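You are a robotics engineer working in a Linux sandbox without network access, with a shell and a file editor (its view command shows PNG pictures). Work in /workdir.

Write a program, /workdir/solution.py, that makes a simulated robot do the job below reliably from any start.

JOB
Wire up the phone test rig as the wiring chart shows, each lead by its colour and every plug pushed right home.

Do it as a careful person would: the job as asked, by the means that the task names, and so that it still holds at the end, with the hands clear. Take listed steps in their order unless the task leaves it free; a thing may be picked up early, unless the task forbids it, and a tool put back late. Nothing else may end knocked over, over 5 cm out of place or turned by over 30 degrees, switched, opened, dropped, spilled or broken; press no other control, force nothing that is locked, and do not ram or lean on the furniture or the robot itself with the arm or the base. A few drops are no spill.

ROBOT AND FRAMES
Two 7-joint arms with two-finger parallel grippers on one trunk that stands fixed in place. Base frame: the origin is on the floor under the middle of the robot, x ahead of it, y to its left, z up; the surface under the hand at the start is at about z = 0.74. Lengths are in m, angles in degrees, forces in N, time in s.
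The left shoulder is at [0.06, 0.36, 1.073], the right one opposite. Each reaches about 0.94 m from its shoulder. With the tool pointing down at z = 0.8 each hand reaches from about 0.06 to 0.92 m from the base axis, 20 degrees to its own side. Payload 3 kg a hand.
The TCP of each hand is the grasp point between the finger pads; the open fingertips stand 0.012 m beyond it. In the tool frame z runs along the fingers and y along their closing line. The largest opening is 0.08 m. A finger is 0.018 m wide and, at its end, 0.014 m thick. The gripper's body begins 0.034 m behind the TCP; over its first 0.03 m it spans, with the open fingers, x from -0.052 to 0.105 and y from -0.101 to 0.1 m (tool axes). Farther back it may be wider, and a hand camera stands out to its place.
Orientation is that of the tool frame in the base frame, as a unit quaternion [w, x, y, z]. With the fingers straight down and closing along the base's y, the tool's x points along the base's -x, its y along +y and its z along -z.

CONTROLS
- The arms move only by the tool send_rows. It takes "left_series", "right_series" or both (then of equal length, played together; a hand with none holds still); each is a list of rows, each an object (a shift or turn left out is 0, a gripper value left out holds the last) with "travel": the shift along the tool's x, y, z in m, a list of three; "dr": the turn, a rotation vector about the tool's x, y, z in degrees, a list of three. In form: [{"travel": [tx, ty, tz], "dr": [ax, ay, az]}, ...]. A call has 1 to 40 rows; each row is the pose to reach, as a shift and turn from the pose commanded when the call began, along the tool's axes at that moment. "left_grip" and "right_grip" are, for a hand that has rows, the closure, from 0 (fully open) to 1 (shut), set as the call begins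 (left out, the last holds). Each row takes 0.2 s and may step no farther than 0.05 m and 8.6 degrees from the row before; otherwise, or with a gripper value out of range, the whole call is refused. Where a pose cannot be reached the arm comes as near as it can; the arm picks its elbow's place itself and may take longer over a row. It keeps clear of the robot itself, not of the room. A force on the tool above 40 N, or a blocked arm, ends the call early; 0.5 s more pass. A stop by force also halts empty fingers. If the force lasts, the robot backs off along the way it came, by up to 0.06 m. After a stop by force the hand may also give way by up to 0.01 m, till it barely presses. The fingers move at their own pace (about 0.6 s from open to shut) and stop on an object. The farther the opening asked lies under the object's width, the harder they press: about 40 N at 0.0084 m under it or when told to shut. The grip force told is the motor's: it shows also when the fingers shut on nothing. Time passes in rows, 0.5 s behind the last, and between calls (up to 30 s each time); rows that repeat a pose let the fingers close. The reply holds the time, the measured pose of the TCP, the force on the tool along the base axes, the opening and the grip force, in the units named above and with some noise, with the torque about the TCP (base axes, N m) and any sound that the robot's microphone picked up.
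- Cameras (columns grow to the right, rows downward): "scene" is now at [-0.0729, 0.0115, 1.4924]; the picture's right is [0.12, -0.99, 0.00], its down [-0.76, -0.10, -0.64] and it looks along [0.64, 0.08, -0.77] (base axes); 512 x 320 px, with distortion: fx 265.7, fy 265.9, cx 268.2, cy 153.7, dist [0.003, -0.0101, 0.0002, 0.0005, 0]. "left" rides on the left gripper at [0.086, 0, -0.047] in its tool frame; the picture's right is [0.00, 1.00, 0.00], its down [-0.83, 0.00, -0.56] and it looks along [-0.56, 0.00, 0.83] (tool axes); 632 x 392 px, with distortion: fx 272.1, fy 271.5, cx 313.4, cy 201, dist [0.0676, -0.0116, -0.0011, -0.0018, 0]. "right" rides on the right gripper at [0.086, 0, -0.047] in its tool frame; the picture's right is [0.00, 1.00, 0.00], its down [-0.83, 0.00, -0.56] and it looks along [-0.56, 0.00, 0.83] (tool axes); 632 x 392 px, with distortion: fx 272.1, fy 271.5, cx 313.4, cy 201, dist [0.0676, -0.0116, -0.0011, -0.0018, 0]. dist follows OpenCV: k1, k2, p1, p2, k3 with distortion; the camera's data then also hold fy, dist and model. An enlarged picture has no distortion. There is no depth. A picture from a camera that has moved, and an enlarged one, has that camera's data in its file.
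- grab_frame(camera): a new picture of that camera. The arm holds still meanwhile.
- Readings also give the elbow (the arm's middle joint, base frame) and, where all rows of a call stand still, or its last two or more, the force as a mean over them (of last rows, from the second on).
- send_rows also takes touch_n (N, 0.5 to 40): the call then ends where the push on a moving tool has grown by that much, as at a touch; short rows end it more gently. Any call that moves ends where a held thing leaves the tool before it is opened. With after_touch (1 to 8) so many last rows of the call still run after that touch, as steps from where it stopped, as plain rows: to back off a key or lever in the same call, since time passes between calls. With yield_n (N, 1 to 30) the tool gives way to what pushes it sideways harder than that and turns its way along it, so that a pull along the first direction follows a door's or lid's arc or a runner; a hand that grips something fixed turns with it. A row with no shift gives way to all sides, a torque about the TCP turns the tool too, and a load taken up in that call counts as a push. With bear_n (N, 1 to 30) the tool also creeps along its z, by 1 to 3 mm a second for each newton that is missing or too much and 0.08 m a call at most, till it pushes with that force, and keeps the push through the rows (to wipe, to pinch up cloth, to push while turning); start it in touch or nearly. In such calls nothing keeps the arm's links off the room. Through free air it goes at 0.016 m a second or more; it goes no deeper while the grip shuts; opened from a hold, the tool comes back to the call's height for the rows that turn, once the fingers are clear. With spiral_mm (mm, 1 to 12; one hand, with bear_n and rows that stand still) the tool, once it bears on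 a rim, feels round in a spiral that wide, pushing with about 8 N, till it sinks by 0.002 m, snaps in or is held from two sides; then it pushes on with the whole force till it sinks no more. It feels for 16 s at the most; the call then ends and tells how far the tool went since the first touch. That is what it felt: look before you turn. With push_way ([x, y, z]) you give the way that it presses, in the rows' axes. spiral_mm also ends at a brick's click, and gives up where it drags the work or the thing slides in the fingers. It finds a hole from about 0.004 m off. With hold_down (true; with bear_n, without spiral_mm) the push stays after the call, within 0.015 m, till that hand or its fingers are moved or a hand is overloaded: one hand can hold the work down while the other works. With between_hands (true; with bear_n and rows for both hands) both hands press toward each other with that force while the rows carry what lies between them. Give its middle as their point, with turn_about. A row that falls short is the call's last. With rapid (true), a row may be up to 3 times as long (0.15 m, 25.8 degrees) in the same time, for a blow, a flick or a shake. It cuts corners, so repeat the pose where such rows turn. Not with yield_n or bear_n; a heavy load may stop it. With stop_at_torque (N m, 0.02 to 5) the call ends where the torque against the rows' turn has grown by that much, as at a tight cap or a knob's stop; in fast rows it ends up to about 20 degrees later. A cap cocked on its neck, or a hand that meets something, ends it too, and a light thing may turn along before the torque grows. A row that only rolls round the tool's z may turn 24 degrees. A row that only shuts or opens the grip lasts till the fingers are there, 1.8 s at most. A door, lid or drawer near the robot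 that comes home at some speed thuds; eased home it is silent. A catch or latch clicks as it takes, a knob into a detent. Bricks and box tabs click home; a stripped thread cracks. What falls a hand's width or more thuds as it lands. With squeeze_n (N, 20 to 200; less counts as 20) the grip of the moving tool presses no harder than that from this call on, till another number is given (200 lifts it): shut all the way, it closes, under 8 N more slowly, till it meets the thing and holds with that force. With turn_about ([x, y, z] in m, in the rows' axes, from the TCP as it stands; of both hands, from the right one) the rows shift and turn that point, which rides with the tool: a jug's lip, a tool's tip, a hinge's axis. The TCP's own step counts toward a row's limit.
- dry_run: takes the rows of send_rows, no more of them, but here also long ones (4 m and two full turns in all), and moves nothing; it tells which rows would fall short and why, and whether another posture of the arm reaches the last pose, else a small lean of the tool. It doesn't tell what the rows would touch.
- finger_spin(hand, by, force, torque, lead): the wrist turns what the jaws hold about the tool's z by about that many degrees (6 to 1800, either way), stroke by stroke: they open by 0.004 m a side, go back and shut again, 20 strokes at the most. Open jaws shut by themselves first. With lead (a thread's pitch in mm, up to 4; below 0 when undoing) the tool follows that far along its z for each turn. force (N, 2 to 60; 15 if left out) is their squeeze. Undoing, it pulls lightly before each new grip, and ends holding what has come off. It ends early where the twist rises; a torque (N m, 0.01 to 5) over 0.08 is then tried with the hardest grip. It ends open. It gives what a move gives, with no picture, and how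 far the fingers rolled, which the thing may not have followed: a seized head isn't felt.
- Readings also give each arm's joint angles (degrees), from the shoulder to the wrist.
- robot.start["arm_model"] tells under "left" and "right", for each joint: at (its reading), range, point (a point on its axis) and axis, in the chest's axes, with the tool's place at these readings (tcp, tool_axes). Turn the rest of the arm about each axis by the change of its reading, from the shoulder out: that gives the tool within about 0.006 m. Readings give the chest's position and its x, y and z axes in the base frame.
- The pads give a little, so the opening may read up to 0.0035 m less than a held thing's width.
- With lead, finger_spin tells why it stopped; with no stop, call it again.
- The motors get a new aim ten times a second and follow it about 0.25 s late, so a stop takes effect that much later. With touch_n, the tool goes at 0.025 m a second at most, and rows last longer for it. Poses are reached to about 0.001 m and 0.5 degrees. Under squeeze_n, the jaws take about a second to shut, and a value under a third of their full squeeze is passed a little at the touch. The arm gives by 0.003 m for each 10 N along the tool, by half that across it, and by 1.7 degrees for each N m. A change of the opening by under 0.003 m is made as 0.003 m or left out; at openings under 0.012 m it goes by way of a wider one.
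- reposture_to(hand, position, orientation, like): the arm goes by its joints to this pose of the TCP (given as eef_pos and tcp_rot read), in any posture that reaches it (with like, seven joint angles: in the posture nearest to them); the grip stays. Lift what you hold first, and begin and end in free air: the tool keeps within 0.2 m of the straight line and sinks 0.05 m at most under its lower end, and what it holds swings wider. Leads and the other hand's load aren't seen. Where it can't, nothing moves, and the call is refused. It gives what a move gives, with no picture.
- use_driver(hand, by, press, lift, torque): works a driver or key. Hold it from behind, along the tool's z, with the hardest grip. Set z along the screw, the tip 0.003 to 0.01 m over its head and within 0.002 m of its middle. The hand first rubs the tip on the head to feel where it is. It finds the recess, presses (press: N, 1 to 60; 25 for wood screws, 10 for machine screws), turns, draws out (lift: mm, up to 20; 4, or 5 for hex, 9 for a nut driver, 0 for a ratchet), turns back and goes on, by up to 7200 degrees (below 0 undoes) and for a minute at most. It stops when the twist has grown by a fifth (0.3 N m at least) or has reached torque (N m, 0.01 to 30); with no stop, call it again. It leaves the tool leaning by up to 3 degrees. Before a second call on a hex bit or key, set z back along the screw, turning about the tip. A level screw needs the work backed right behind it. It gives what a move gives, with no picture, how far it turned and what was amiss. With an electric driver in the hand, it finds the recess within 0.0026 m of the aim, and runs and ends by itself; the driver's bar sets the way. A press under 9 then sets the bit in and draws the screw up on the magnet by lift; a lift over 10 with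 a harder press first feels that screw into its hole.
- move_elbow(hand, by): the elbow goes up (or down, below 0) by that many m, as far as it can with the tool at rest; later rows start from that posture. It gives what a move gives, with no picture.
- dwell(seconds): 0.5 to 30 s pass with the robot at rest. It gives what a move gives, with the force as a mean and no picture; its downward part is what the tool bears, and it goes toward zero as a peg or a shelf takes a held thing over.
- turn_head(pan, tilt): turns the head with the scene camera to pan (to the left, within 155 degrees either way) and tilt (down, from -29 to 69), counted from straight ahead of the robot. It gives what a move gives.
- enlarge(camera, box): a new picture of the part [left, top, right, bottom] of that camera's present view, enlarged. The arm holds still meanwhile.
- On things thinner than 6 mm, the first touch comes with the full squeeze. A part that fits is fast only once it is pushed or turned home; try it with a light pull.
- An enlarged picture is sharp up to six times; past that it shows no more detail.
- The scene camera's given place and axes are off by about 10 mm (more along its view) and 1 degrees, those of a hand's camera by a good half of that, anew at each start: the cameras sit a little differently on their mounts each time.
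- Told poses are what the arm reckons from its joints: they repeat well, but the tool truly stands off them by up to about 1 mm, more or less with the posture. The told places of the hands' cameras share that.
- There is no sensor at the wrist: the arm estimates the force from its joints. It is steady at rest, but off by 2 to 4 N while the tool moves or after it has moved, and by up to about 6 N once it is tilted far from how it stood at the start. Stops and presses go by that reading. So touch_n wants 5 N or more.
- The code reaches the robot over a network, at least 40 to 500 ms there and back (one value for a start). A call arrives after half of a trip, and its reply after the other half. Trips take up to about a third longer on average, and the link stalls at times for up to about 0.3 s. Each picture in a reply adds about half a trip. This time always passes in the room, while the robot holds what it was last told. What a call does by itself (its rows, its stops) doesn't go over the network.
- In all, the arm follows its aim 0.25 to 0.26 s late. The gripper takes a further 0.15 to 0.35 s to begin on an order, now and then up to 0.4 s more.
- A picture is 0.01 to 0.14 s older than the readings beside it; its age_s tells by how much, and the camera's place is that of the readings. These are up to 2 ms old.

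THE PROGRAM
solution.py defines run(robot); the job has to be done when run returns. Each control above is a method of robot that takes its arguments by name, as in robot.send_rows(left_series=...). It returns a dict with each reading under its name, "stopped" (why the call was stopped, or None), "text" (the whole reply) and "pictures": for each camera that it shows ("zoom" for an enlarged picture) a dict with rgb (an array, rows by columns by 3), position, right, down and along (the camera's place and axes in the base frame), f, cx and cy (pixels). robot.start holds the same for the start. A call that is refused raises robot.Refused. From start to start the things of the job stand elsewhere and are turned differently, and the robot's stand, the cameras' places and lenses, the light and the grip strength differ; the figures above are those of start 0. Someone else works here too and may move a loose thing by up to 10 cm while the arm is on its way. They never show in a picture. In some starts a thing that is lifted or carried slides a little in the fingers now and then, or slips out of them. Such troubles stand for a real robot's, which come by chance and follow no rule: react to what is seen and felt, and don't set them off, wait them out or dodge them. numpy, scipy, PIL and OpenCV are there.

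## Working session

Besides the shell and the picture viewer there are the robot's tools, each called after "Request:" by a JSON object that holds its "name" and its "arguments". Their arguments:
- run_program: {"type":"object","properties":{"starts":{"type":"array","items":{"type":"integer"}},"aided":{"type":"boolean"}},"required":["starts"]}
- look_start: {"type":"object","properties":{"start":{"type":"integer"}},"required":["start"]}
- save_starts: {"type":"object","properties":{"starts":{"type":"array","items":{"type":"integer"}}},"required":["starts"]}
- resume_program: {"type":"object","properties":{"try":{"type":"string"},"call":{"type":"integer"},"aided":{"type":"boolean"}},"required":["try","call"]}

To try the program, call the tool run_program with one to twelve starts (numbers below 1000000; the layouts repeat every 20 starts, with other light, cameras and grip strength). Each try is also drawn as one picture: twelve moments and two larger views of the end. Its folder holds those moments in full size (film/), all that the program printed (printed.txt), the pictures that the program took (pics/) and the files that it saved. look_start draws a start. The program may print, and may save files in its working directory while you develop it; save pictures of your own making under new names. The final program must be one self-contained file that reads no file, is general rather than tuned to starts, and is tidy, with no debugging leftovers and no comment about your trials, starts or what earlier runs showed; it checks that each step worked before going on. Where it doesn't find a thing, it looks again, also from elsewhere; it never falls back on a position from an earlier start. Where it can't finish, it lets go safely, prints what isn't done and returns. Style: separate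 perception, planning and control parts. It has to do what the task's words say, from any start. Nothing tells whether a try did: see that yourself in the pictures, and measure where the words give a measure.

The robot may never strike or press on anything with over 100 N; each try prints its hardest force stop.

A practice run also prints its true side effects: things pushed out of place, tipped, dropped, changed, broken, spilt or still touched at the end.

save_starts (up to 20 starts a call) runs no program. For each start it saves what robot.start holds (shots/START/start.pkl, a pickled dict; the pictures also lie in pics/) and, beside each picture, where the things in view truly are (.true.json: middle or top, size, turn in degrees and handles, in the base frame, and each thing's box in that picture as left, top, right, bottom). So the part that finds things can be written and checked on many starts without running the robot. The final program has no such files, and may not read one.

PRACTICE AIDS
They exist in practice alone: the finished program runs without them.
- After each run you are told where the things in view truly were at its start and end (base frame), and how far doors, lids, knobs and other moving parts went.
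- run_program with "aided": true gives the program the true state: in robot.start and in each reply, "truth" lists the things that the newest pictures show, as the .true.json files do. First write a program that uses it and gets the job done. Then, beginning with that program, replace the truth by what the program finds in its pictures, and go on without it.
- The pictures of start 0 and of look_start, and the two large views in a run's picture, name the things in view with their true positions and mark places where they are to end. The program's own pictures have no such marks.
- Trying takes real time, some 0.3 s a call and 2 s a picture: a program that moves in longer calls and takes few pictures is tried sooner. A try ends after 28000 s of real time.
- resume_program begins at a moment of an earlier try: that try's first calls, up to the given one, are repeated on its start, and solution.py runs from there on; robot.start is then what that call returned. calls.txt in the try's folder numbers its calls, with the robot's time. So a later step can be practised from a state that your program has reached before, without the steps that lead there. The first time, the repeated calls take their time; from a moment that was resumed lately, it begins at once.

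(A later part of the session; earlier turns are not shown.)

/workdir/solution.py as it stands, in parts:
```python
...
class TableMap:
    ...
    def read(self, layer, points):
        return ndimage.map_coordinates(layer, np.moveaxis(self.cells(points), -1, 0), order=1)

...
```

```bash
cd /workdir && sed -n 830,1200p solution.py
```

```text
    part, points = np.linspace(0, 1, 40)[:, None], [np.asarray(handle)[None, :2] for handle in handles]
    while len(points) > 1:
        points = [a + part * (b - a) for a, b in zip(points, points[1:])]
    return points[0]


def hindrance(cable, plug):
    """From 0 to 1, how much a cable along these points is in the way of taking the plug.

    Near the sockets, where it starts, it hangs high enough to be swept aside.
    """
    def distance(ahead):
        return np.linalg.norm(cable - (plug.front + ahead * heading(plug.yaw))[:2], axis=1).min()

    nearness = max(0.0, 1 - distance(-0.017) / 0.032, 1 - distance(0.005) / 0.015)
    return nearness * np.interp(cable[0, 0] - plug.front[0], (0.04, 0.08), (0.5, 1.0))


def order_costs(sockets, mates, loose, plugged, hand, too_early):
    """For each socket, how much cables will hinder the rest of the job if its plug is the next one.

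    `too_early` tells for each socket what it costs to serve it before each other one.
    """
    count = len(sockets)
    by_leg, by_arch = np.zeros((2, count, count))
    for k, mate in enumerate(mates):
        boot, mate_boot = sockets[[k, mate]] - 0.037 * EX
        bow = (0.235 - 0.4 * abs(boot[1] - mate_boot[1])) * EX
        for n, other in loose.items():
            by_arch[k, n] = hindrance(curve(boot, boot - bow, mate_boot - bow, mate_boot), other) / 2
        if k not in loose:
            continue
        leg = curve(boot, boot - 0.07 * EX, loose[k].front - 0.175 * heading(loose[k].yaw))
        for n, other in loose.items():
            by_leg[k, n] = hindrance(leg, other)
        if mate in loose:
            # One end must neither be carried across the other, which twists the lead, nor drag it far.
            middle = middle_of(loose[mate])
            beside = np.sign(mate - k) * (leg[abs(leg[:, 0] - middle[0]).argmin(), 1] - middle[1])
            drag = np.linalg.norm((boot - loose[mate].front)[:2]) - 0.15
            by_leg[k, mate] = max(by_leg[k, mate], np.clip(1 - beside / 0.03, 0, 2)) + 3 * max(drag, 0)

    bits = 1 << np.arange(count)
    done = (np.arange(1 << count)[:, None] & bits) > 0
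    costs = np.where(done, np.inf, (done & ~done[:, mates]) @ by_leg + (done & done[:, mates]) @ by_arch + ~done @ too_early.T)
    hands = np.array([socket.hand == hand for socket in SOCKETS], int)
    change = 0.12 * (hands != np.arange(2)[:, None])
    rest, now = np.zeros((1 << count, 2)), sum(1 << k for k in plugged)
    for state in range((1 << count) - 2, now, -1):
        rest[state] = (costs[state] + rest[state | bits, hands] + change).min(1)
    return costs[now] + rest[now | bits, hands] + change[1]


# ======================================================================
# Planning: grasps and paths
# ======================================================================

CARRY_Z = TABLE_Z + 0.068
FREE_Z = TABLE_Z + 0.22
HOVER = 0.045
NEAREST_X = 0.42
CAMERA_PLACE = np.array([0.086, 0.0, -0.047])
CAMERA_AXES = np.array([[0, 1, 0], [-0.828, 0, -0.5607], [-0.5607, 0, 0.828]]).T

# The gripper without its fingers: its body, the block on its front, and the camera.
HAND_POINTS = np.vstack([
    box_points((-0.018, -0.102, -0.034), (0.018, 0.102, -0.045), 0.009),
    box_points((-0.022, -0.102, -0.045), (0.022, 0.102, -0.105), 0.015),
    box_points((-0.052, -0.020, -0.043), (-0.027, 0.020, -0.081), 0.01),
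    [(x, y, -0.043) for x in np.arange(-0.052, -0.027, 0.002) for y in (-0.02, 0.0, 0.02)],
    [(x, y, z) for x, z in ((0.096, -0.049), (0.108, -0.069), (0.075, -0.060)) for y in (-0.013, 0.0, 0.013)],
])

# Ways to hold a plug: the tool's lean, and how far behind the plug's front it is.
HOLDS = ((16, 0.018), (20, 0.020), (24, 0.021), (28, 0.024))
SECOND_HOLDS = ((18, 0.018), (28, 0.021), (35, 0.0225))

# A plug meets its socket's catch about this far from home.
CATCH = 0.0047

# Cables above this height can be swept aside by fingers that pass over the plugs on the table.
SWEPT_Z = TABLE_Z + 0.016

# What counts against a grasp: each mm² of other leads under the fingers, that the plug is only moved aside,
# that the like has been tried, and that a hanging cable can't be swept out of the way.
CLUTTER_COST, SHIFT_COST, RETRY_COST, SNAG_COST = 2, 50, 45, 200

# `reach` is how far the plug's front lies from the tool; `width` is that of what is grasped.
# Where cables hang in the way, the shut fingers come down aside by `entry` and sweep in from there.
# The lead is lifted off along `draw`; `blockers` are the colours of the leads that lie under the fingers.
Grasp = namedtuple("Grasp", "pose yaw lean reach width opening entry draw blockers cost")

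# A grasp, the posture to set out from, and the way along which the lead is moved aside unless it is plugged in.
Step = namedtuple("Step", "grasp posture way")


def camera_pose(place, rotation):
    """The tool's pose that puts its camera at `place`."""
    return Pose(place - rotation @ CAMERA_PLACE, rotation)


def looking_at(point, rotation, distance):
    return camera_pose(point - distance * rotation @ CAMERA_AXES[:, 2], rotation)


def at_height(pose, height):
    return pose.shifted((height - pose.position[2]) * EZ)


def lowest_height(lean):
    """The tool's height at which its fingertips touch the table."""
    return TABLE_Z + 0.0112 * heading(lean)[0] + 0.009 * abs(heading(lean)[1])


def hold_for(kind, lean, reach, height):
    return Hold(attitude(0, lean).T @ [reach, 0, TABLE_Z + SHAPES[kind].height / 2 - height], lean)


def seated_pose(place, hold):
    """The tool's pose with the held plug right home."""
    rotation = attitude(0, hold.lean)
    return Pose(place - rotation @ hold.front, rotation)


class Obstacles:
    """Upright boxes that the gripper has to keep off, each as its lowest and its highest corner."""

    def __init__(self, boxes):
        self.boxes = list(boxes)
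        self.low, self.high = np.array(self.boxes).transpose(1, 0, 2)

    def clearance(self, pose, opening):
        fingers = [box_points(*box, 0.009) for box in finger_boxes(opening)]
        points = pose.place(np.vstack([HAND_POINTS, *fingers]))[:, None]
        outside = np.maximum(self.low - points, points - self.high)
        return (np.linalg.norm(np.maximum(outside, 0), axis=-1) + np.minimum(outside.max(-1), 0)).min()

    def route(self, start, goal, opening, lowest=0.0):
        """Poses that lead to the goal, no lower than `lowest` in between, and over what is in the way."""
        least = min(0.012, self.clearance(start, opening), self.clearance(goal, opening)) - 0.001
        for rise in np.arange(0, 0.16, 0.02):
            height = max(lowest, min(start.position[2], goal.position[2])) + rise
            ends = [at_height(pose, max(height, pose.position[2])) for pose in (start, goal)]
            if all(self.clearance(pose, opening) > least for pose in ends[0].path_to(ends[1:], 0.01, 4.0)):
                break
        return [*(end for end, pose in zip(ends, (start, goal)) if end.position[2] > pose.position[2] + 0.001), goal]

    def lets_push(self, place, hold, kind, short=0.0):
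        """Whether the hand stays clear of the rig with the held plug home, or that much short of it."""
        place = np.array([self.low[0, 0] - short, place[1], TABLE_Z + SOCKET_HEIGHT])
        return self.clearance(seated_pose(place, hold), SHAPES[kind].width) > 0.0024

    def second_hold(self, place, kind):
        """How to grip a plug that already sticks in its socket."""
        holds = [Hold(attitude(0, lean).T @ [reach, 0, -0.0085], lean) for lean, reach in SECOND_HOLDS]
        return next((hold for hold in holds if self.lets_push(place, hold, kind)), holds[-1])


def device_boxes(sockets):
    face, middle = sockets[:, 0].mean(), sockets[:, 1].mean() - np.mean([socket.offset for socket in SOCKETS])
    return [((face, middle + right, 0), (face + 0.25, middle + left, TABLE_Z + height)) for right, left, height in DEVICES]


def plugged_box(place, kind, margin=0.0):
    shape = SHAPES[kind]
    half = np.array([0, shape.width / 2 + margin, shape.height / 2 + margin])
    return place - half - (shape.length + BOOT_LENGTH + margin) * EX, place + half


def standing_box(low, high, top):
    return (low[0], low[1], 0), (high[0], high[1], top)


def printer_boxes(low, high):
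    """Round a label printer whose dark side shows between these corners, and round the label that overhangs its front."""
    inner, outer = low[1] - 0.003, max(high[1], low[1] + 0.13)
    return [standing_box((low[0] - 0.003, inner), (low[0] + 0.12, outer), TABLE_Z + 0.085),
            standing_box((low[0] - 0.042, inner + 0.018), (low[0], outer), TABLE_Z + 0.085)]


def lifting(grasp):
    """The poses by which a lead is lifted off the table, and drawn out from under other cables."""
    return [grasp.pose.shifted(0.006 * EZ), grasp.pose.shifted(0.014 * EZ + grasp.draw)]


class Planner:
    """Plans what one hand does next, from its map of the table."""

    # Where the fingers may come down beside a grasp, the nearest first.
    ENTRIES = np.vstack([np.zeros(3), *(far * heading(np.arange(0, 360, 15.0)) for far in np.arange(0.004, 0.05, 0.004))])

    def __init__(self, table, devices, obstacles, posture_for, plugged, tried):
        self.table, self.devices, self.obstacles, self.posture_for = table, devices, obstacles, posture_for
        self.tried, self.anchored = tried, {plug.colour for plug in plugged}
        self.hanging, self.lying = np.zeros((0, 3)), dict(table.shares)
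        # Where the cables of plugged leads run, and where those that are plugged in at both ends.
        self.cables, self.loops = np.zeros((2, *table.seen.shape), np.float32)
        for plug in plugged:
            cable = table.hanging_cable(plug)
            self.hanging = np.vstack([self.hanging, cable[cable[:, 2] > SWEPT_Z]])
            self.lying[plug.colour] = self.lying[plug.colour] * ~table.behind(cable[cable[:, 2] > SWEPT_Z], 0.009)
            band = table.behind(table.trace_cable(plug, 0.6 * CABLE_LENGTH), 0.007)
            self.cables[band] = 1
            if sum(other.colour == plug.colour for other in plugged) == 2:
                self.loops[band] = 1

    def _patch(self, layer, middle, yaw, half_length, half_width):
        """Which square millimetres of an oblong on the table show a colour."""
        points = grid(middle, 0.001 * heading(yaw), 0.001 * heading(yaw + 90), round(half_length * 1000), round(half_width * 1000))
        return self.table.read(layer, points) > 0.6

    def _clutter(self, middle, yaw, opening, own):
        """For each colour, how much of cables and other plugs, in mm², lies where the fingers come down and close.

        Close to what is grasped, black is taken for its shadow unless a plugged lead's cable runs there.
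        """
        oblong, areas = (middle, yaw, 0.009, opening / 2 + 0.013), {}
        cables = self._patch(self.cables, *oblong)
        aside = abs(np.arange(cables.shape[1]) - cables.shape[1] // 2) * 0.001 - (opening - 0.009) / 2
        for colour, layer in self.lying.items():
            counts = aside > 0.004 if colour == own else (aside > 0.007) | cables | (colour != "black")
            areas[colour] = (self._patch(layer, *oblong) & counts).sum()
        return areas

    def _snags(self, middles, yaw, lean, opening):
        """Whether fingers that come down at these places meet a hanging cable, or get it between them."""
        offsets = (self.hanging - np.asarray(middles)[..., None, :] * [1, 1, 0] - TABLE_Z * EZ) @ turn(np.radians(yaw) * EZ)
        ahead, aside, height = np.moveaxis(offsets, -1, 0)
        return ((abs(aside) < opening / 2 + 0.0185) & (ahead < 0.014) & (ahead > -0.014 - height * np.tan(np.radians(lean)))).any(-1)

    def _entry(self, point, pose, yaw, lean):
        """The nearest place beside a grasp where the shut fingers can come down between the hanging cables, or None."""
        for entry in self.ENTRIES[~self._snags(point + self.ENTRIES, yaw, lean, 0.0)][:30]:
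            if all(self.obstacles.clearance(pose.shifted(part * entry + 0.011 * EZ), 0.0) > 0.005 for part in (1.0, 0.5)):
                return entry
        return None

    def _is_pinned(self, plug):
        """Whether the cable of a plugged lead crosses the plug's front or tip."""
        shape = SHAPES[plug.kind]
        middle, aside = plug.front + (shape.tip / 2 - 0.003) * heading(plug.yaw), (shape.width / 2 + 0.005) * heading(plug.yaw + 90)
        return any(min(self._patch(self.table.shares[colour], middle + way * aside, plug.yaw, shape.tip / 2 + 0.008, 0.002).sum()
                       for way in (1, -1)) > 5 for colour in self.anchored)

    def _grasp(self, plug, point, along, twist, lean, reach, width, height, cost):
        """The grasp with the fingertips at a point of the lead that runs `along` there, or None where it isn't free.

        The hand may come turned against the lead, which then turns along as the fingers close.
        """
        yaw, skew = wrap(along + twist), wrap(2 * twist) / 2
        opening = (width + 0.016 * abs(heading(skew)[1])) / heading(skew)[0] + 0.009
        ahead = 0.01 * heading(lean)[1]
        pose = Pose(np.r_[(point - ahead * heading(yaw))[:2], height], attitude(yaw, lean))
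        if self.obstacles.clearance(pose, opening) < 0.005:
            return None
        entry, snags = None, self._snags(point, yaw, lean, opening)
        if snags:
            entry = self._entry(point, pose, yaw, lean)
            cost += SNAG_COST if entry is None else 5 + 400 * np.linalg.norm(entry)
        draw = -(0.026 if snags or not plug.score or self._is_pinned(plug) else 0.008) * heading(along + skew)
        clutter = self._clutter(point, yaw, opening, plug.colour)
        blockers = {colour for colour, area in clutter.items() if area > 20}
        cost += CLUTTER_COST * max(clutter.values()) + 0.8 * abs(skew) + 0.15 * max(abs(yaw) - 45, 0)
        cost += 500 * max(NEAREST_X - pose.position[0], 0)
        return Grasp(pose, yaw, lean, reach + ahead * np.sign(heading(twist)[0]), width, opening, entry, draw, blockers, cost)

    def _body_grasps(self, plug, holds, twists):
        grasps = []
        for lean, reach in holds:
            back = reach - 0.01 * heading(lean)[1]
            grasps += [self._grasp(plug, plug.front - back * heading(plug.yaw), plug.yaw, twist, lean, back,
                                   SHAPES[plug.kind].width, lowest_height(lean) + 0.0012, 0.3 * abs(lean)) for twist in twists]
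        return [grasp for grasp in grasps if grasp and plug.score]

    def _cable_grasps(self, plug):
        cable, grasps = self.table.trace_cable(plug), []
        for n in range(2, len(cable) - 2, 2):
            along, reach = yaw_of(cable[n - 2] - cable[n + 2]), SHAPES[plug.kind].length + BOOT_LENGTH + TRACE_STEP * n
            grasps += [self._grasp(plug, cable[n], along, twist, lean, reach, CABLE_WIDTH, lowest_height(lean) + 0.0005, 22 + 4 * n + 0.3 * lean)
                       for lean, twist in ((0, 0), (12, 0), (12, 20), (12, -20), (12, 35), (12, -35), (0, 55), (0, -55), (0, 180))]
        return [grasp for grasp in grasps if grasp]

    def _direct_grasps(self, plug, place):
        """Grasps with which the plug can be pushed home at `place`."""
        holds = [(lean, reach) for lean, reach in HOLDS
                 if self.devices.lets_push(place, hold_for(plug.kind, lean, reach, lowest_height(lean) + 0.0012), plug.kind)]
        return self._body_grasps(plug, holds or HOLDS[-1:], (0, 10, -10, 20, -20))

    def blockers(self, plug, place):
        """The colours of the leads that are in the way of the best grasp for plugging the plug in."""
        grasps = self._direct_grasps(plug, place)
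        return min(grasps, key=lambda grasp: grasp.cost).blockers if grasps else set()

    def _step(self, grasp, goals, way=None):
        posture = self.posture_for([grasp.pose.shifted(2 * HOVER * EZ), grasp.pose, *lifting(grasp), *goals])
        return None if posture is None else Step(grasp, posture, way)

    def _plug_step(self, grasp, plug, place):
        seat = seated_pose(place, hold_for(plug.kind, grasp.lean, grasp.reach, grasp.pose.position[2]))
        return self._step(grasp, [at_height(grasp.pose, CARRY_Z), seat.shifted(-0.03 * EX), seat, seat.shifted(0.07 * EZ)])

    def _free_room(self, plug):
        """For each cell of the map, how far the nearest thing is, but for this end of a lead."""
        body = plug.front - np.arange(-0.012, 0.04, 0.004)[:, None] * heading(plug.yaw)
        busy = self.table.busy & ~self.table.behind(np.vstack([body, self.table.trace_cable(plug)]), 0.02)
        return ndimage.distance_transform_edt(~busy & self.table.seen) * self.table.STEP

    def _crosses_loop(self, start, ends):
        """Whether the straight ways to these ends cross a lead that is plugged in at both ends, and so can't give way."""
        return self.table.read(self.loops, start + np.linspace(0, 1, 41)[:, None, None] * (ends - start)).max(0) > 0.5

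    def _shift_step(self, grasp, plug, place, free, mate, mate_side):
        """How to lay the plug down in a free spot near its socket with this grasp, or None.

        Held far down its cable, the plug can only be pulled, and then points to where it came from.
        """
        facing = 0 if grasp.draw @ heading(grasp.yaw) < 0 else 180
        by_cable, trails = grasp.width == CABLE_WIDTH, grasp.reach > 0.065
        spots = grid(np.r_[place[0] - 0.125, plug.front[1:]], 0.01 * EX, 0.01 * EY, 8, 18).reshape(-1, 3)
        moves, yaws = np.linalg.norm(spots - plug.front, axis=1), trails * yaw_of((plug.front - spots).T)
        ends = spots - grasp.reach * heading(yaws)
        room = np.min([self.table.read(free, spots - 0.018 * heading(yaws)), self.table.read(free, ends) + 0.005,
                       2 * self.table.read(free, spots + 0.005 * heading(yaws))], 0)
        cost = 0.5 * (moves + np.linalg.norm(spots - place, axis=1)) - 10 * np.minimum(room, 0.03)
        cost += 0.2 * self._snags(ends, 0, grasp.lean, grasp.width) + 10 * np.maximum(NEAREST_X - ends[:, 0], 0)
        cost += 0.01 * np.maximum(abs(yaws) - 40, 0) + trails * (moves < 0.04)
        cost += 0.25 * self._crosses_loop(grasp.pose.position, ends)
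        if mate is not None:
            cost += 0.1 * (mate_side * (mate.front[1] - spots[:, 1]) < 0.02)
            cost += 10 * np.maximum(np.linalg.norm(spots - mate.front, axis=1) - 0.2, 0)
            if plug.colour in self.anchored:
                cost += 100 * np.maximum(np.linalg.norm(ends - mate.front, axis=1) + grasp.reach - CABLE_LENGTH - 0.04, 0)
        height = TABLE_Z + 0.04 if by_cable else CARRY_Z - 0.012
        for n in np.argsort(cost)[:300]:
            end = Pose(np.r_[ends[n, :2], grasp.pose.position[2] + 0.002], attitude(yaws[n] + facing, grasp.lean))
            turning = at_height(end, height).shifted(0.02 * by_cable * heading(yaws[n]))
            again = Pose(np.r_[(spots[n] - 0.02 * heading(yaws[n]))[:2], TABLE_Z + 0.015], attitude(yaws[n], 20))
            if all(self.obstacles.clearance(pose, 0.03) > 0.01 for pose in (again, end, turning)):
                way = [*self.obstacles.route(lifting(grasp)[-1], turning, grasp.width, height), end]
                return self._step(grasp, way, way)
        return None

    def next_step(self, plug, place, mate, mate_side):
        """The cheapest way to plug the plug in at `place`, or to move it to where it lies handier, or None.

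        `mate` is the lead's other plug, if it is known; its socket lies to the left for a `mate_side` of 1.
        """
        shifts = self._cable_grasps(plug) + self._body_grasps(plug, ((0, 0.017), (12, 0.021)), (0, 15, -15, 30, -30))
        shifts += self._body_grasps(plug, ((0, 0.015),), (45, -45, 60, -60, 180))
        if abs(plug.yaw) > 90:
            shifts += self._body_grasps(plug, ((0, 0.014), (12, 0.014), (24, 0.016)), (180, 165, -165, 150, -150, 135, -135))
        options = [(grasp, False) for grasp in self._direct_grasps(plug, place)] + [(grasp, True) for grasp in shifts]

        def cost(option):
            grasp, shifted = option
            alike = sum((step.way is not None) == shifted and np.linalg.norm(step.grasp.pose.position - grasp.pose.position) < 0.011
                        for step in self.tried)
            return grasp.cost + SHIFT_COST * shifted + RETRY_COST * alike

        free = self._free_room(plug)
        for grasp, shifted in sorted(options, key=cost)[:60]:
            step = self._shift_step(grasp, plug, place, free, mate, mate_side) if shifted else self._plug_step(grasp, plug, place)
            if step:
                return step
        return None


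# ======================================================================
# Control: one arm
# ======================================================================
```

```bash
cd /workdir && sed -n 1200,1520p solution.py
```

```text
class Mishap(Exception):
    """A step didn't work; the job goes on from a new look."""


class Arm:
    """Moves one hand to poses in the room, and takes its camera's pictures."""

    def __init__(self, robot, side):
        self.robot, self.side, self.reading = robot, side, robot.start
        self.kinematics = Kinematics(robot.start, side)
        self.aim = self.pose
        self.mount = self.sockets = None
        self.sounds = []

    @property
    def pose(self):
        w, x, y, z = self.reading[self.side + "_tcp_rot"]
        return Pose(np.array(self.reading[self.side + "_eef_pos"]), Rotation.from_quat([x, y, z, w]).as_matrix())

    @property
    def joints(self):
        return np.array(self.reading[self.side + "_joint angles"])

    @property
    def force(self):
        return np.array(self.reading[self.side + "_contact_force"])

    @property
    def opening(self):
        return self.reading[self.side + "_finger_gap"]

    def play(self, poses, opening=None, **options):
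        """Sends the poses as rows; returns why the arm was stopped, if it was."""
        for first in range(0, len(poses), 40):
            part = poses[first:first + 40]
            call = {self.side + "_series": [{"travel": self.aim.local(pose.position).tolist(),
                                             "dr": self.aim.turn_to(pose).tolist()} for pose in part]}
            if opening is not None:
                call[self.side + "_grip"] = float(np.clip(1 - opening / 0.08, 0, 1))
            try:
                self.reading = self.robot.send_rows(**call, **options)
            except self.robot.Refused as refusal:
                return str(refusal)
            self.aim = part[-1]
            self.sounds += [sound for sound in ("pop", "snap") if sound in str(self.reading.get("heard"))]
            if self.reading["stopped"]:
                self.aim = self.pose
                return self.reading["stopped"]
        return None

    def follow(self, path, opening=None, near=0.0, **options):
        """Goes along the path, and checks that the hand got to its end, or that `near` to it where it was stopped."""
        stopped = self.play(path, opening, **options)
        off = np.linalg.norm(self.pose.position - path[-1].position)
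        if off > (near if stopped else 0.012) or np.linalg.norm(self.pose.turn_to(path[-1])) > 4:
            raise Mishap(f"the {self.side} hand {'was stopped' if stopped else 'fell short'}")

    def move(self, *goals, opening=None, step=0.045, rest=1):
        self.follow(self.aim.path_to(goals, step) + rest * [goals[-1]], opening)

    def carry(self, *goals, near=0.0):
        """Moves slowly, and stops where a cable holds the hand back."""
        self.follow(self.aim.path_to(goals, 0.02, 6.0) + [goals[-1]], near=near, touch_n=12)

    def lower(self, goal, opening=None):
        """Comes down on the goal, the last of the way slowly. A cable under the fingers may hold them up a little."""
        high, low = (at_height(goal, min(goal.position[2] + above, self.aim.position[2])) for above in (0.016, 0.002))
        path = self.aim.path_to([high], 0.02) + high.path_to([low], 0.004) + low.path_to([goal], 0.0008)
        self.follow(path + [goal], opening, 0.008, touch_n=12)
        if self.pose.position[2] > goal.position[2] + 0.0015:
            self.move(self.pose)

    def climb(self):
        """Rises out of the cables' reach. Where one has caught on a finger, goes its way till it slips off."""
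        for _ in range(8):
            if self.aim.position[2] > FREE_Z - 0.02:
                return
            idle, low = self.force, at_height(self.aim, max(self.aim.position[2], TABLE_Z + 0.13))
            if not self.play(self.aim.path_to([low, at_height(Pose(low.position, attitude()), FREE_Z)], 0.02, 6.0), touch_n=12):
                return
            pull = unit((self.force - idle) * [1, 1, 0])
            slack = at_height(self.aim, max(self.aim.position[2] - 0.05, TABLE_Z + 0.125))
            self.play(self.aim.path_to([slack, slack.shifted(0.05 * pull)], 0.02), 0.05, touch_n=12)
        raise Mishap(f"a cable holds the {self.side} hand")

    def settle(self):
        """With nothing pressing on the hand, takes its measured pose for the commanded one where the two have parted."""
        if np.linalg.norm(self.pose.position - self.aim.position) > 0.001 or np.linalg.norm(self.pose.turn_to(self.aim)) > 0.5:
            self.aim = self.pose

    def set_fingers(self, opening):
        self.play(3 * [self.aim], opening)

    def take_posture(self, joints):
        """High above the table, swings the arm to these joint angles."""
        if abs(joints - self.joints).max() < 3:
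            return
        goal = self.kinematics.forward(joints)[0]
        x, y, z, w = Rotation.from_matrix(goal.rotation).as_quat()
        try:
            self.reading = self.robot.reposture_to(hand=self.side, position=goal.position.tolist(),
                                                   orientation=[w, x, y, z], like=joints.tolist())
        except self.robot.Refused as refusal:
            print(f"The {self.side} arm keeps its posture: {refusal}")
        self.aim = self.pose

    def posture_for(self, goals):
        return self.kinematics.best_posture(self.joints, goals)

    def reaches(self, goal):
        joints, _ = self.kinematics.follow(self.joints, self.pose.path_to([goal]))
        return self.kinematics.follow(joints, [goal])[1] > 10

    def look(self, point=None, zoom=1.0):
        """A view from the hand's camera, enlarged round the point if there is one."""
        if point is None:
            return View(self.robot.grab_frame(camera=self.side)["pictures"][self.side], self.mount)
        right, down, along = (self.pose.rotation @ CAMERA_AXES).T
        told = {**self.robot.start["pictures"][self.side],
                "position": self.pose.place(CAMERA_PLACE), "right": right, "down": down, "along": along}
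        box = View(told, self.mount).box_round(point, zoom)
        return View(self.robot.enlarge(camera=self.side, box=box)["pictures"]["zoom"], self.mount)

    def fingers(self, margin):
        return [self.pose.place(box_points(*box)) for box in finger_boxes(self.opening, margin)]


# ======================================================================
# Control: one plug
# ======================================================================

# Where to feel for the socket's mouth, to the left of and above the aim.
PROBES = 0.001 * np.array([[0, 0, 0], [0, 0, 1.4], [0, 0, -1.4], [0, 1.2, 0], [0, -1.2, 0], [0, 0, 2.8]])


class Handling:
    """Takes one end of a lead with one hand, and plugs it in or moves it aside."""

    def __init__(self, arm, k, colour, devices, obstacles, neighbours):
        self.arm, self.socket, self.place, self.colour = arm, SOCKETS[k], arm.sockets[k], colour
        self.kind, self.shape = self.socket.kind, SHAPES[self.socket.kind]
        self.devices, self.obstacles = devices, obstacles
        room = min([abs(other.offset - self.socket.offset) - SHAPES[other.kind].width / 2 for other in neighbours] + [1.0])
        self.loose_fit = float(np.clip(2 * (room - 0.015), self.shape.width + 0.0025, self.shape.width + 0.007))
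        self.idle_force, self.earlier_sounds = arm.force, len(arm.sounds)
        # Only a long tip holds its plug in the socket before it has passed the catch.
        self.sticks = self.shape.tip > CATCH + 0.003

    def route(self, goal, lowest=0.0, opening=0.0):
        return self.obstacles.route(self.arm.aim, goal, max(self.arm.opening, opening), lowest)

    def hover_over(self, pose, opening):
        self.arm.move(*self.route(pose.shifted(HOVER * EZ), pose.position[2] + 2 * HOVER, opening), opening=opening)
        self.arm.settle()

    def aim_anew(self, plug, grasp):
        """The plug as the hand's camera shows it now, and the grasp moved along where it shows clearly."""
        seen = refit_plug(self.arm.look(middle_of(plug), 3), plug)
        shift, ahead = middle_of(seen) - middle_of(plug), heading(plug.yaw)
        if seen.score < 0.5:
            return plug._replace(score=seen.score), grasp
        shift -= 0.7 * (shift @ ahead) * ahead
        return plug._replace(front=plug.front + shift, score=seen.score), grasp._replace(pose=grasp.pose.shifted(shift))

    def sweep_in(self, grasp):
        """Slides the shut fingers in just above the plug and opens them there, which pushes hanging cables aside."""
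        above = grasp.pose.shifted((self.shape.height + 0.0025) * EZ)
        self.arm.move(at_height(above, self.arm.aim.position[2]).shifted(grasp.entry), rest=0)
        self.arm.lower(above.shifted(grasp.entry))
        self.arm.carry(at_height(above, self.arm.aim.position[2]))
        self.arm.set_fingers(grasp.opening)

    def take(self, plug, grasp):
        """Grasps the lead, if it still lies there. Returns the grasp as it was made."""
        arm, by_body, sweeps = self.arm, grasp.width > CABLE_WIDTH, grasp.entry is not None
        self.hover_over(grasp.pose, 0.0 if sweeps else grasp.opening)
        if by_body:
            plug, grasp = self.aim_anew(plug, grasp)
            if plug.score < 0.35:
                raise Mishap(f"the {self.colour} plug is no longer where it was")
        if sweeps:
            self.sweep_in(grasp)
            if by_body:
                plug, grasp = self.aim_anew(plug, grasp)
        arm.lower(grasp.pose, grasp.opening)
        arm.set_fingers(0.0)
        miss = arm.pose.position - grasp.pose.position
        least, most = (grasp.width - 0.0028, grasp.width + 0.0005) if by_body else (0.0005, 0.012)
        if not least < arm.opening < most:
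            arm.set_fingers(grasp.opening)
            raise Mishap(f"the fingers didn't close on the {self.colour} lead alone")
        return grasp._replace(pose=grasp.pose.shifted(miss), reach=grasp.reach - miss @ heading(grasp.yaw))

    def holds_plug(self):
        return self.arm.opening > self.shape.width - 0.0035

    def check_held(self):
        if not self.holds_plug():
            raise Mishap(f"the {self.colour} plug slipped out of the fingers")

    def lay_down(self, grasp):
        """Puts the lead back where it was taken."""
        self.arm.carry(*self.route(grasp.pose.shifted(0.025 * EZ), self.arm.aim.position[2]), grasp.pose.shifted(0.003 * EZ), near=0.012)
        self.arm.set_fingers(grasp.opening)

    def shift(self, plug, step):
        """Moves the lead aside along the step's way."""
        grasp = self.take(plug, step.grasp)
        try:
            self.arm.carry(*lifting(grasp), *step.way, near=0.012)
        except Mishap:
            self.lay_down(grasp)
            raise
        self.arm.set_fingers(grasp.opening)

    def sight(self, hold, lowest):
        """Holds the plug a little under the socket's line, where one picture shows both. Returns both as seen."""
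        arm, below = self.arm, 0.008 if hold.lean > 22 else 0.005
        arm.carry(*self.route(seated_pose(self.place, hold).shifted([-self.shape.tip - 0.018, 0, -below]), lowest))
        arm.settle()
        self.check_held()
        view = arm.look(held_frame(arm.pose, hold).place([-0.012, 0, 0.001]), 3.5)
        hold = measure_hold(view, arm.pose, self.colour, self.kind, hold)
        if hold is None or not self.devices.lets_push(self.place, hold, self.kind, CATCH + 0.004):
            raise Mishap(f"the {self.colour} plug sits badly in the fingers")
        view.hide(*arm.fingers(0.0008), held_frame(arm.pose, hold).place(body_points(self.shape) * [1, 1.1, 1.1]))
        place = find_socket(view, self.place, self.kind, 0.003, whole=False)
        return self.place if place is None else place, hold

    def snapped(self):
        return self.arm.sounds[self.earlier_sounds:][-1:] == ["snap"]

    def probe(self, seat):
        """Feeds the tip forward till it is held up. Returns how far from home that was."""
        arm, tip = self.arm, self.shape.tip
        arm.move(seat.shifted(-(tip + 0.003) * EX), step=0.005)
        self.check_held()
        arm.aim, self.idle_force = arm.pose, arm.force
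        for short in np.r_[np.arange(tip - 0.004, 0.003, -0.003), 0.0015]:
            stopped = arm.play(arm.aim.path_to([seat.shifted(-short * EX)], 0.0015))
            out, push = seat.position[0] - arm.pose.position[0], self.idle_force[0] - arm.force[0]
            if self.snapped() or stopped or (push > 7 and out > (tip + CATCH) / 2):
                break
        return 0.0 if self.snapped() else out

    def mouths(self, seat, probes):
        """Feels for the socket's mouth round the aim. Yields the seated pose whenever the tip may be in it."""
        arm, tip, outs = self.arm, self.shape.tip, []
        arm.move(seat.shifted(-(tip + 0.008) * EX), step=0.006, rest=0)
        for offset in probes:
            outs.append(self.probe(seat.shifted(offset)))
            if outs[-1] < (tip + CATCH) / 2 or not self.sticks:
                yield seat.shifted(offset)
            arm.move(seat.shifted(offset - (tip + 0.003) * EX), step=0.004, rest=0)
        if self.sticks and min(outs) < np.median(outs) - 0.0012:
            seat = seat.shifted(probes[np.argmin(outs)])
            self.probe(seat)
            yield seat

    def press(self, seat, most, enough=lambda: False):
        """Pushes ever harder, up to that force or a little past the seat, and keeps the hand on the socket's line."""
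        arm = self.arm
        for _ in range(10):
            miss, force = arm.pose.position - seat.position, arm.force - self.idle_force
            if enough() or -force[0] > most or miss[0] > 0.0025:
                return
            ahead = np.clip((most + 3 + force[0]) / 3000, 0.001, 0.0027)
            aside = np.clip(0.00015 * force[1:] - 0.6 * miss[1:] + [0, 0.1 * ahead], -0.0012, 0.0012)
            if arm.play(arm.aim.path_to([arm.aim.shifted([ahead, *aside])], 0.0015)):
                return

    def push(self, seat, most):
        """Pushes till the plug snaps in, which it does just before its stop, and then the rest of the way."""
        self.press(seat, most, self.snapped)
        if self.snapped():
            past, friction = self.arm.pose.position[0] - seat.position[0], self.idle_force[0] - self.arm.force[0]
            self.press(seat.shifted(past * EX), np.clip(friction + 6, 18, 27))

    def insert(self, hold):
        """Gets the held plug into its socket, home or at least to the catch. Returns the socket's place as seen."""
        for lowest, probes in ((CARRY_Z, PROBES[:1]), (0.0, PROBES)):
            place, hold = self.sight(hold, lowest)
            for seat in self.mouths(seated_pose(place, hold), probes):
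                if self.devices.lets_push(place, hold, self.kind) or not self.sticks:
                    self.push(seat, 23 if self.sticks else 26)
                if self.snapped() or self.sticks:
                    return place
        raise Mishap(f"the {self.colour} plug didn't find the {self.socket.name} socket")

    def loosen(self):
        """Stops pushing and opens the fingers, no wider than the plug's neighbours allow."""
        self.arm.play([self.arm.pose.shifted(0.001 * EX)])
        self.arm.set_fingers(self.loose_fit)

    def press_home(self, place, out):
        """With a new grip, which lets the plug right itself in its socket, pushes it home."""
        arm, seat = self.arm, seated_pose(place, self.devices.second_hold(place, self.kind))
        arm.move(seat.shifted(-out * EX), step=0.006, rest=2)
        self.idle_force = arm.force
        arm.set_fingers(0.0)
        self.check_held()
        self.push(seat, 30)
        self.loosen()
        return self.snapped()

    def plug_in(self, plug, step):
        """Takes the plug and pushes it into its socket. Returns whether it snapped in; the fingers are open then."""
        grasp = self.take(plug, step.grasp)
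        hold = hold_for(self.kind, grasp.lean, grasp.reach, grasp.pose.position[2])
        try:
            self.arm.carry(*lifting(grasp))
            place = self.insert(hold)
        except Mishap:
            if self.holds_plug():
                self.lay_down(grasp)
            raise
        self.loosen()
        return self.snapped() or self.press_home(place, CATCH) or self.press_home(place, CATCH / 2)

    def press_again(self, out):
```

```bash
cd /workdir && sed -n 1520,1810p solution.py
```

```text
    def press_again(self, out):
        """Pushes home a plug that stands out of its socket by that much."""
        self.hover_over(seated_pose(self.place - out * EX, self.devices.second_hold(self.place, self.kind)), self.loose_fit)
        return self.press_home(self.place, out)

    def rise(self):
        self.arm.move(self.arm.aim.shifted([-0.002, 0, 0.012]), self.arm.aim.shifted([-0.004, 0, 0.03]), step=0.012, rest=0)


# ======================================================================
# Control: the job
# ======================================================================

# Where to look down on the table from, one after the other while a plug isn't found: to the left, and back.
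VIEWPOINTS = ((0.0, 0.0), (0.11, 0.05), (-0.11, 0.05), (0.0, 0.09))
MOST_STEPS = 44


class Wiring:
    """Knows the rig and what is plugged in, and leads the hands through the job."""

    def __init__(self, robot):
        self.robot = robot
        self.arms = {side: Arm(robot, side) for side in ("left", "right")}
        self.meter = self.colours = self.mates = None
        self.plugged, self.doubtful, self.tried = set(), set(), []
        self.too_early = np.zeros((len(SOCKETS), len(SOCKETS)))
        self.loose, self.protruding, self.bulky = {}, {}, {side: [] for side in self.arms}
        self.tries = np.zeros(len(SOCKETS), int)
        self.misses = dict.fromkeys(self.arms, 0)

    # ---- moving about

    def devices(self, arm):
        return Obstacles(device_boxes(arm.sockets))

    def obstacles(self, arm, but=None):
        plugs = [plugged_box(arm.sockets[k], SOCKETS[k].kind) for k in self.in_sockets() - {but}]
        return Obstacles(device_boxes(arm.sockets) + self.bulky["left"] + self.bulky["right"]
                         + [standing_box(low, high, high[2]) for low, high in plugs])

    def in_sockets(self):
        return self.plugged | set(self.protruding)

    def fly(self, arm, goal, rest=1):
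        """Goes to a pose high above the table, in another posture where the arm has wound itself up."""
        arm.climb()
        try:
            arm.move(goal, rest=rest)
        except Mishap:
            if arm.pose.position[2] < FREE_Z - 0.05:
                raise
            arm.take_posture(arm.kinematics.plain_posture(goal))
            arm.move(goal, rest=rest)
        arm.settle()

    def park(self, arm):
        self.fly(arm, Pose(np.array([0.40, 0.5 if arm.side == "left" else -0.5, 1.05]), attitude()), rest=0)

    def look_down(self, arm, point=None):
        """Puts the hand's camera above the point, or above its half of the table."""
        if point is None:
            aside, back = VIEWPOINTS[self.misses[arm.side] % len(VIEWPOINTS)]
            point = self.meter + [-0.13 - back, (0.196 if arm.side == "left" else -0.149) + aside, 0]
        place = np.array([min(point[0], self.meter[0] - 0.08), point[1], TABLE_Z + 0.33])
        poses = [camera_pose(place, attitude(0, lean)) for lean in (-25, -15, -5)]
        self.fly(arm, next(filter(arm.reaches, poses), poses[-1]), rest=2)

    # ---- getting to know the rig

    def study_scene(self):
        """Finds the rig and reads the chart, with the head turned anew where that fails."""
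        for look in ((), (0, 42), (15, 35), (-15, 35), (0, 30)):
            if look:
                self.robot.turn_head(pan=look[0], tilt=look[1])
            view = View(self.robot.grab_frame(camera="scene")["pictures"]["scene"])
            self.meter = find_meter(view)
            if self.meter is not None:
                box = view.box_round(chart_place(self.meter), 2.8)
                self.colours = read_chart(View(self.robot.enlarge(camera="scene", box=box)["pictures"]["zoom"]), self.meter)
                if self.colours:
                    self.mates = [next(n for n, other in enumerate(self.colours) if other == colour and n != k)
                                  for k, colour in enumerate(self.colours)]
                    return
        raise Mishap("the rig or its chart wasn't found")

    def calibrate(self, arm):
        """Looks at the sockets from five sides, which tells where they are and how the hand's camera sits."""
        pictures = []
        for offset in (0.155, 0.10, 0.2):
            middle = self.meter + (offset if arm.side == "left" else -offset) * EY
            poses = [looking_at(middle + above * EZ, attitude(yaw, lean), distance) for yaw, lean, distance, above in
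                     ((0, 0, 0.2, 0.01), (30, 15, 0.2, 0.01), (0, 32, 0.2, 0.03), (-30, 15, 0.2, 0.01), (0, 15, 0.25, 0.01))]
            self.look_down(arm)
            posture = arm.posture_for(poses)
            if posture is not None:
                arm.take_posture(posture)
            for pose in poses:
                if not arm.play(arm.aim.path_to([pose]) + 3 * [pose], opening=0.08):
                    pictures.append(arm.look(middle, 1.5).picture)
                arm.settle()
            found = calibrate(pictures, self.meter)
            if found:
                arm.mount, arm.sockets = found
                self.meter = arm.sockets.mean(0) - np.mean([socket.offset for socket in SOCKETS]) * EY
                return
        raise Mishap(f"the {arm.side} hand didn't find the sockets")

    # ---- looking at the leads

    def sockets_of(self, arm):
        return [k for k, socket in enumerate(SOCKETS) if socket.hand == arm.side]

    def plug_of(self, arm, k):
        """The plug for this socket, in it or loose, or None where it isn't known."""
        if k in self.in_sockets():
            return Plug(self.colours[k], SOCKETS[k].kind, arm.sockets[k], 0.0, 1.0)
        return self.loose.get(k)

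    def traced(self, arm, table, k):
        """The plug for this socket as found by following the cable from the lead's other plug, or None."""
        mate = self.plug_of(arm, self.mates[k])
        return mate and table.far_end(mate, SOCKETS[k].kind)

    def table_view(self, arm):
        plugs = [box_points(*plugged_box(arm.sockets[k], SOCKETS[k].kind, 0.002)) for k in self.in_sockets()]
        return arm.look().hide(*arm.fingers(0.002), *plugs)

    def planner(self, arm, table):
        plugged = [self.plug_of(arm, k) for k in self.in_sockets()]
        return Planner(table, self.devices(arm), self.obstacles(arm), arm.posture_for, plugged, self.tried)

    def check_seats(self, arm, sockets):
        """Looks which of these sockets have their plugs home, and in which they only stick."""
        for k in sockets:
            out = measure_seat(arm.look(arm.sockets[k] - 0.015 * EX, 5), self.colours[k], SOCKETS[k].kind, arm.sockets[k])
            self.plugged.discard(k)
            self.protruding.pop(k, None)
            if out is not None and out < 0.0013:
                self.plugged.add(k)
                self.doubtful.discard(k)
            elif out is not None:
                self.protruding[k] = out

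    def find_ends(self, arm, table, sockets, closeups):
        """The loose plugs for these sockets of one lead, each made sure of in an enlarged picture."""
        colour, kinds, finds = self.colours[sockets[0]], [SOCKETS[k].kind for k in sockets], []
        for guess in distinct([plug for kind in dict.fromkeys(kinds) for plug in table.find_plugs(colour, kind)])[:len(sockets) + 2]:
            closeups.append(arm.look(middle_of(guess), 4))
            fits = {kind: fit_as(closeups[-1], guess, kind) for kind in set(kinds)}
            best = max(fits.values(), key=lambda plug: plug.score)
            if best.score > 0.55 and not any(overlaps(best, find[0]) for find in finds):
                finds.append([fits[kind] for kind in kinds])
            if len(finds) == len(sockets):
                break
        return {sockets[n]: plug for n, plug in match_ends(finds, arm.sockets[sockets])}

    def note_order(self, arm, table):
        """Notes which plugs had better be taken before this hand's: those of a lead in the way, and those in a lead's loop."""
        planner = self.planner(arm, table)
        self.too_early[self.sockets_of(arm)] = 0
        for k in set(self.sockets_of(arm)) & set(self.loose):
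            blockers, ends = planner.blockers(self.loose[k], arm.sockets[k]), [self.loose[k], self.loose.get(self.mates[k])]
            for n, plug in self.loose.items():
                if plug.colour != self.colours[k] and all(ends) and table.encloses(ends, plug):
                    self.too_early[k, n] = 1.0
                elif n != k and plug.colour in blockers:
                    self.too_early[k, n] = 0.25

    def survey(self, arm):
        """Looks for the plugs of this hand's open sockets, and how they lie to each other."""
        self.look_down(arm)
        if any("pop" in other.sounds for other in self.arms.values()):
            self.doubtful |= self.plugged
        for other in self.arms.values():
            other.sounds.clear()
        self.check_seats(arm, [k for k in self.sockets_of(arm) if k in self.doubtful])
        view, closeups = self.table_view(arm), []
        table = TableMap(view, self.meter)
        if self.misses[arm.side] % len(VIEWPOINTS) == 0:
            self.bulky[arm.side] = [box for corners in table.bulky for box in printer_boxes(*corners)]
        wanted = [k for k in self.sockets_of(arm) if k not in self.in_sockets()]
        self.loose = {k: plug for k, plug in self.loose.items() if k not in self.sockets_of(arm)}
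        for colour in dict.fromkeys(self.colours[k] for k in wanted):
            self.loose.update(self.find_ends(arm, table, [k for k in wanted if self.colours[k] == colour], closeups))
        for k in wanted:
            plug = self.loose.get(k) or self.traced(arm, table, k)
            if plug:
                self.loose[k] = plug
        self.note_order(arm, TableMap(view, self.meter, closeups))

    def look_closely(self, arm, k):
        """From straight above: the socket's plug, with a score of 0 where only its cable shows clearly, and a planner."""
        plug = self.loose.pop(k)
        self.look_down(arm, middle_of(plug))
        closeup = arm.look(middle_of(plug) - 0.025 * heading(plug.yaw), 2.6)
        table, seen = TableMap(self.table_view(arm), self.meter, [closeup]), refit_plug(closeup, plug)
        if seen.score < (0.5 if plug.score else 0.65):
            seen = self.traced(arm, table, k) or plug._replace(score=0.0)
            if np.linalg.norm(seen.front - plug.front) > 0.04 or len(table.trace_cable(seen)) < 10:
                raise Mishap(f"the {plug.colour} plug is no longer where it was")
        return seen, self.planner(arm, table)

    # ---- the whole job

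    def ranking(self, arm):
        """The open sockets, the one that is best served next first."""
        costs = order_costs(arm.sockets, self.mates, self.loose, self.plugged, arm.side, self.too_early)
        costs += 0.3 * np.maximum(self.tries - 2, 0)
        costs += [-1.0 if k in self.protruding else 2.0 * (k not in self.loose) for k in range(len(SOCKETS))]
        return [int(k) for k in np.argsort(costs) if k not in self.plugged]

    def serve(self, arm, k):
        """One step towards getting this socket its plug."""
        self.tries[k] += 1
        handling = Handling(arm, k, self.colours[k], self.devices(arm), self.obstacles(arm, k), [SOCKETS[n] for n in self.in_sockets() - {k}])
        if k in self.protruding:
            home = handling.press_again(self.protruding.pop(k))
        elif k in self.loose:
            plug, planner = self.look_closely(arm, k)
            mate = self.mates[k]
            step = planner.next_step(plug, arm.sockets[k], self.plug_of(arm, mate), np.sign(k - mate))
            if step is None:
                raise Mishap(f"the {self.colours[k]} lead can't be reached")
            arm.take_posture(step.posture)
            self.tried.append(step)
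            if step.way:
                handling.shift(plug, step)
                return
            self.doubtful.add(k)
            home = handling.plug_in(plug, step)
        else:
            self.misses[arm.side] += 1
            raise Mishap(f"the plug for the {SOCKETS[k].name} socket wasn't found")
        if home:
            self.plugged.add(k)
            self.doubtful.discard(k)
            self.misses[arm.side] = 0
        handling.rise()

    def let_go(self, arm):
        """Stops pressing and opens the fingers a little."""
        arm.aim = arm.pose
        arm.set_fingers(max(arm.opening + 0.004, 0.016))

    def change_to(self, arm, side):
        if side != arm.side:
            self.park(arm)
        return self.arms[side]

    def run(self):
        for arm in self.arms.values():
            self.park(arm)
        self.study_scene()
        for side in ("right", "left"):
            arm = self.change_to(arm, side)
            self.calibrate(arm)
            self.survey(arm)
        for count in range(MOST_STEPS):
            try:
                if len(self.plugged) == len(SOCKETS):
                    for side in sorted(self.arms, key=lambda side: side != arm.side):
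                        arm = self.change_to(arm, side)
                        self.look_down(arm)
                        self.check_seats(arm, self.sockets_of(arm))
                    if len(self.plugged) == len(SOCKETS):
                        break
                if count:
                    self.survey(arm)
                wanted = self.ranking(arm)
                if wanted and SOCKETS[wanted[0]].hand != arm.side:
                    arm = self.change_to(arm, SOCKETS[wanted[0]].hand)
                    self.survey(arm)
                    wanted = [k for k in self.ranking(arm) if k in self.sockets_of(arm)]
                if wanted:
                    self.serve(arm, wanted[0])
            except Mishap as mishap:
                print(f"Going on from a new look: {mishap}.")
                self.let_go(arm)
        self.park(arm)


def run(robot):
    wiring = Wiring(robot)
    try:
        wiring.run()
    except Mishap as mishap:
        print(f"Stopped: {mishap}.")
    missing = [socket.name for k, socket in enumerate(SOCKETS) if k not in wiring.plugged]
    print(f"Not plugged in: {', '.join(missing)}." if missing else "All twelve plugs are home.")
```

```bash
cd /workdir && cat > tidy.py <<'EOF'
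import ast, collections, re
src = open('solution.py').read()
tree = ast.parse(src)
names = collections.Counter(re.findall(r'[A-Za-z_][A-Za-z_0-9]*', src))
# top-level / method names used only once
for node in ast.walk(tree):
    if isinstance(node, (ast.FunctionDef, ast.ClassDef)) and names[node.name] < 2 and not node.name.startswith('__'):
        print('unused def', node.name)
for node in tree.body:
    if isinstance(node, ast.Assign):
        for t in node.targets:
            for n in ast.walk(t):
                if isinstance(n, ast.Name) and names[n.id] < 2: print('unused const', n.id)
# locals / args never read
for fn in ast.walk(tree):
    if isinstance(fn, ast.FunctionDef):
        stores = {n.id for n in ast.walk(fn) if isinstance(n, ast.Name) and isinstance(n.ctx, ast.Store)} | {a.arg for a in fn.args.args}
        loads = {n.id for n in ast.walk(fn) if isinstance(n, ast.Name) and isinstance(n.ctx, ast.Load)}
        for s in stores - loads - {'_', 'self'}: print('unused local', fn.name, s)
# attributes stored never read
st = {n.attr for n in ast.walk(tree) if isinstance(n, ast.Attribute) and isinstance(n.ctx, ast.Store)}
ld = {n.attr for n in ast.walk(tree) if isinstance(n, ast.Attribute) and isinstance(n.ctx, ast.Load)}
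print('attrs', st - ld)
# default params never given
calls = collections.defaultdict(list)
for n in ast.walk(tree):
    if isinstance(n, ast.Call):
        nm = n.func.attr if isinstance(n.func, ast.Attribute) else getattr(n.func, 'id', None)
        calls[nm].append(n)
for fn in ast.walk(tree):
    if isinstance(fn, ast.FunctionDef) and fn.args.defaults:
        args = [a.arg for a in fn.args.args if a.arg != 'self']
        for i, a in list(enumerate(args))[-len(fn.args.defaults):]:
            cs = calls[fn.name]
            if cs and not any(len(c.args) > i or any(k.arg == a for k in c.keywords) for c in cs):
                print('default never overridden', fn.name, a)
print('max line', max(len(l) for l in src.splitlines()), 'lines>130:', sum(len(l) > 130 for l in src.splitlines()), '>120:', sum(len(l) > 120 for l in src.splitlines()))
EOF
python3 tidy.py; grep -n "DEBUG" src/*.py | wc -l; for f in src/*.py; do echo $f; tail -c 30 $f | od -c | tail -3; head -c 10 $f | od -c | head -1; done
```

```text
unused def on_plane
unused local largest_blob left
attrs set()
default never overridden attitude roll
default never overridden outline count
max line 145 lines>130: 9 >120: 45
20
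src/00_head.py
0000000   k   "   ]  \n   M   A   T   _   T   I   N   T       =       (
0000020   -   0   .   0   3   ,       0   .   0   5   )  \n  \n
0000036
0000000   "   "   "   W   i   r   e   s       u
src/10_geometry.py
0000000   m   a   r   g   i   n   )   )       f   o   r       s   i   d
0000020   e       i   n       (   1   ,       -   1   )   ]  \n
0000036
0000000  \n   #       =   =   =   =   =   =   =
src/20_rig.py
0000000   e   d   i   a   n   (   e   r   r   o   r   s   )       <    
0000020   0   .   6       e   l   s   e       N   o   n   e  \n
0000036
0000000  \n   #       =   =   =   =   =   =   =
src/25_chart.py
0000000   p   i   c   k   s   ]   .   m   i   n   (   )       >       0
0000020   .   2   5       e   l   s   e       N   o   n   e  \n
0000036
0000000  \n   #       =   =   =   =   =   =   =
src/30_leads.py
0000000       @       b   a   c   k   )   )   ,       h   o   l   d   .
0000020   l   e   a   n       -       p   i   t   c   h   )  \n
0000036
0000000  \n   #       =   =   =   =   =   =   =
src/35_posture.py
0000000   r   n       b   e   s   t       i   f       m   o   s   t    
0000020   >       2       e   l   s   e       N   o   n   e  \n
0000036
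0000000  \n   #       =   =   =   =   =   =   =
src/40_plan.py
0000000   t   u   r   n       s   t   e   p  \n                        
0000020           r   e   t   u   r   n       N   o   n   e  \n
0000036
0000000  \n   #       =   =   =   =   =   =   =
src/50_control.py
0000000   "   A   l   l       t   w   e   l   v   e       p   l   u   g
0000020   s       a   r   e       h   o   m   e   .   "   )  \n
0000036
0000000  \n  \n   #       =   =   =   =   =   =
```

```bash
cd /workdir && cp -r src tmp/src_v9 && cat ed.py && awk 'length>128 {print FILENAME":"FNR": "$0}' src/*.py | grep -v DEBUG
```

```text
def sub(path,old,new,count=1):
    s=open(path).read()
    assert old in s,(path,old[:60])
    open(path,'w').write(s.replace(old,new,count))
def between(path,a,b,new):
    s=open(path).read(); i=s.index(a); j=s.index(b,i) if b else len(s)
    open(path,'w').write(s[:i]+new+s[j:])
src/40_plan.py:216:         points = grid(middle, 0.001 * heading(yaw), 0.001 * heading(yaw + 90), round(half_length * 1000), round(half_width * 1000))
src/40_plan.py:236:         return ((abs(aside) < opening / 2 + 0.0185) & (ahead < 0.014) & (ahead > -0.014 - height * np.tan(np.radians(lean)))).any(-1)
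src/40_plan.py:248:         middle, aside = plug.front + (shape.tip / 2 - 0.003) * heading(plug.yaw), (shape.width / 2 + 0.005) * heading(plug.yaw + 90)
src/40_plan.py:249:         return any(min(self._patch(self.table.shares[colour], middle + way * aside, plug.yaw, shape.tip / 2 + 0.008, 0.002).sum()
src/40_plan.py:286:             grasps += [self._grasp(plug, cable[n], along, twist, lean, reach, CABLE_WIDTH, lowest_height(lean) + 0.0005, 22 + 4 * n + 0.3 * lean)
src/40_plan.py:287:                        for lean, twist in ((0, 0), (12, 0), (12, 20), (12, -20), (12, 35), (12, -35), (0, 55), (0, -55), (0, 180))]
src/40_plan.py:363:             alike = sum((step.way is not None) == shifted and np.linalg.norm(step.grasp.pose.position - grasp.pose.position) < 0.011
src/40_plan.py:369:             step = self._shift_step(grasp, plug, place, free, mate, mate_side) if shifted else self._plug_step(grasp, plug, place)
src/50_control.py:213:         self.arm.carry(*self.route(grasp.pose.shifted(0.025 * EZ), self.arm.aim.position[2]), grasp.pose.shifted(0.003 * EZ), near=0.012)
src/50_control.py:480:         for guess in distinct([plug for kind in dict.fromkeys(kinds) for plug in table.find_plugs(colour, kind)])[:len(sockets) + 2]:
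src/50_control.py:552:         handling = Handling(arm, k, self.colours[k], self.devices(arm), self.obstacles(arm, k), [SOCKETS[n] for n in self.in_sockets() - {k}])
```

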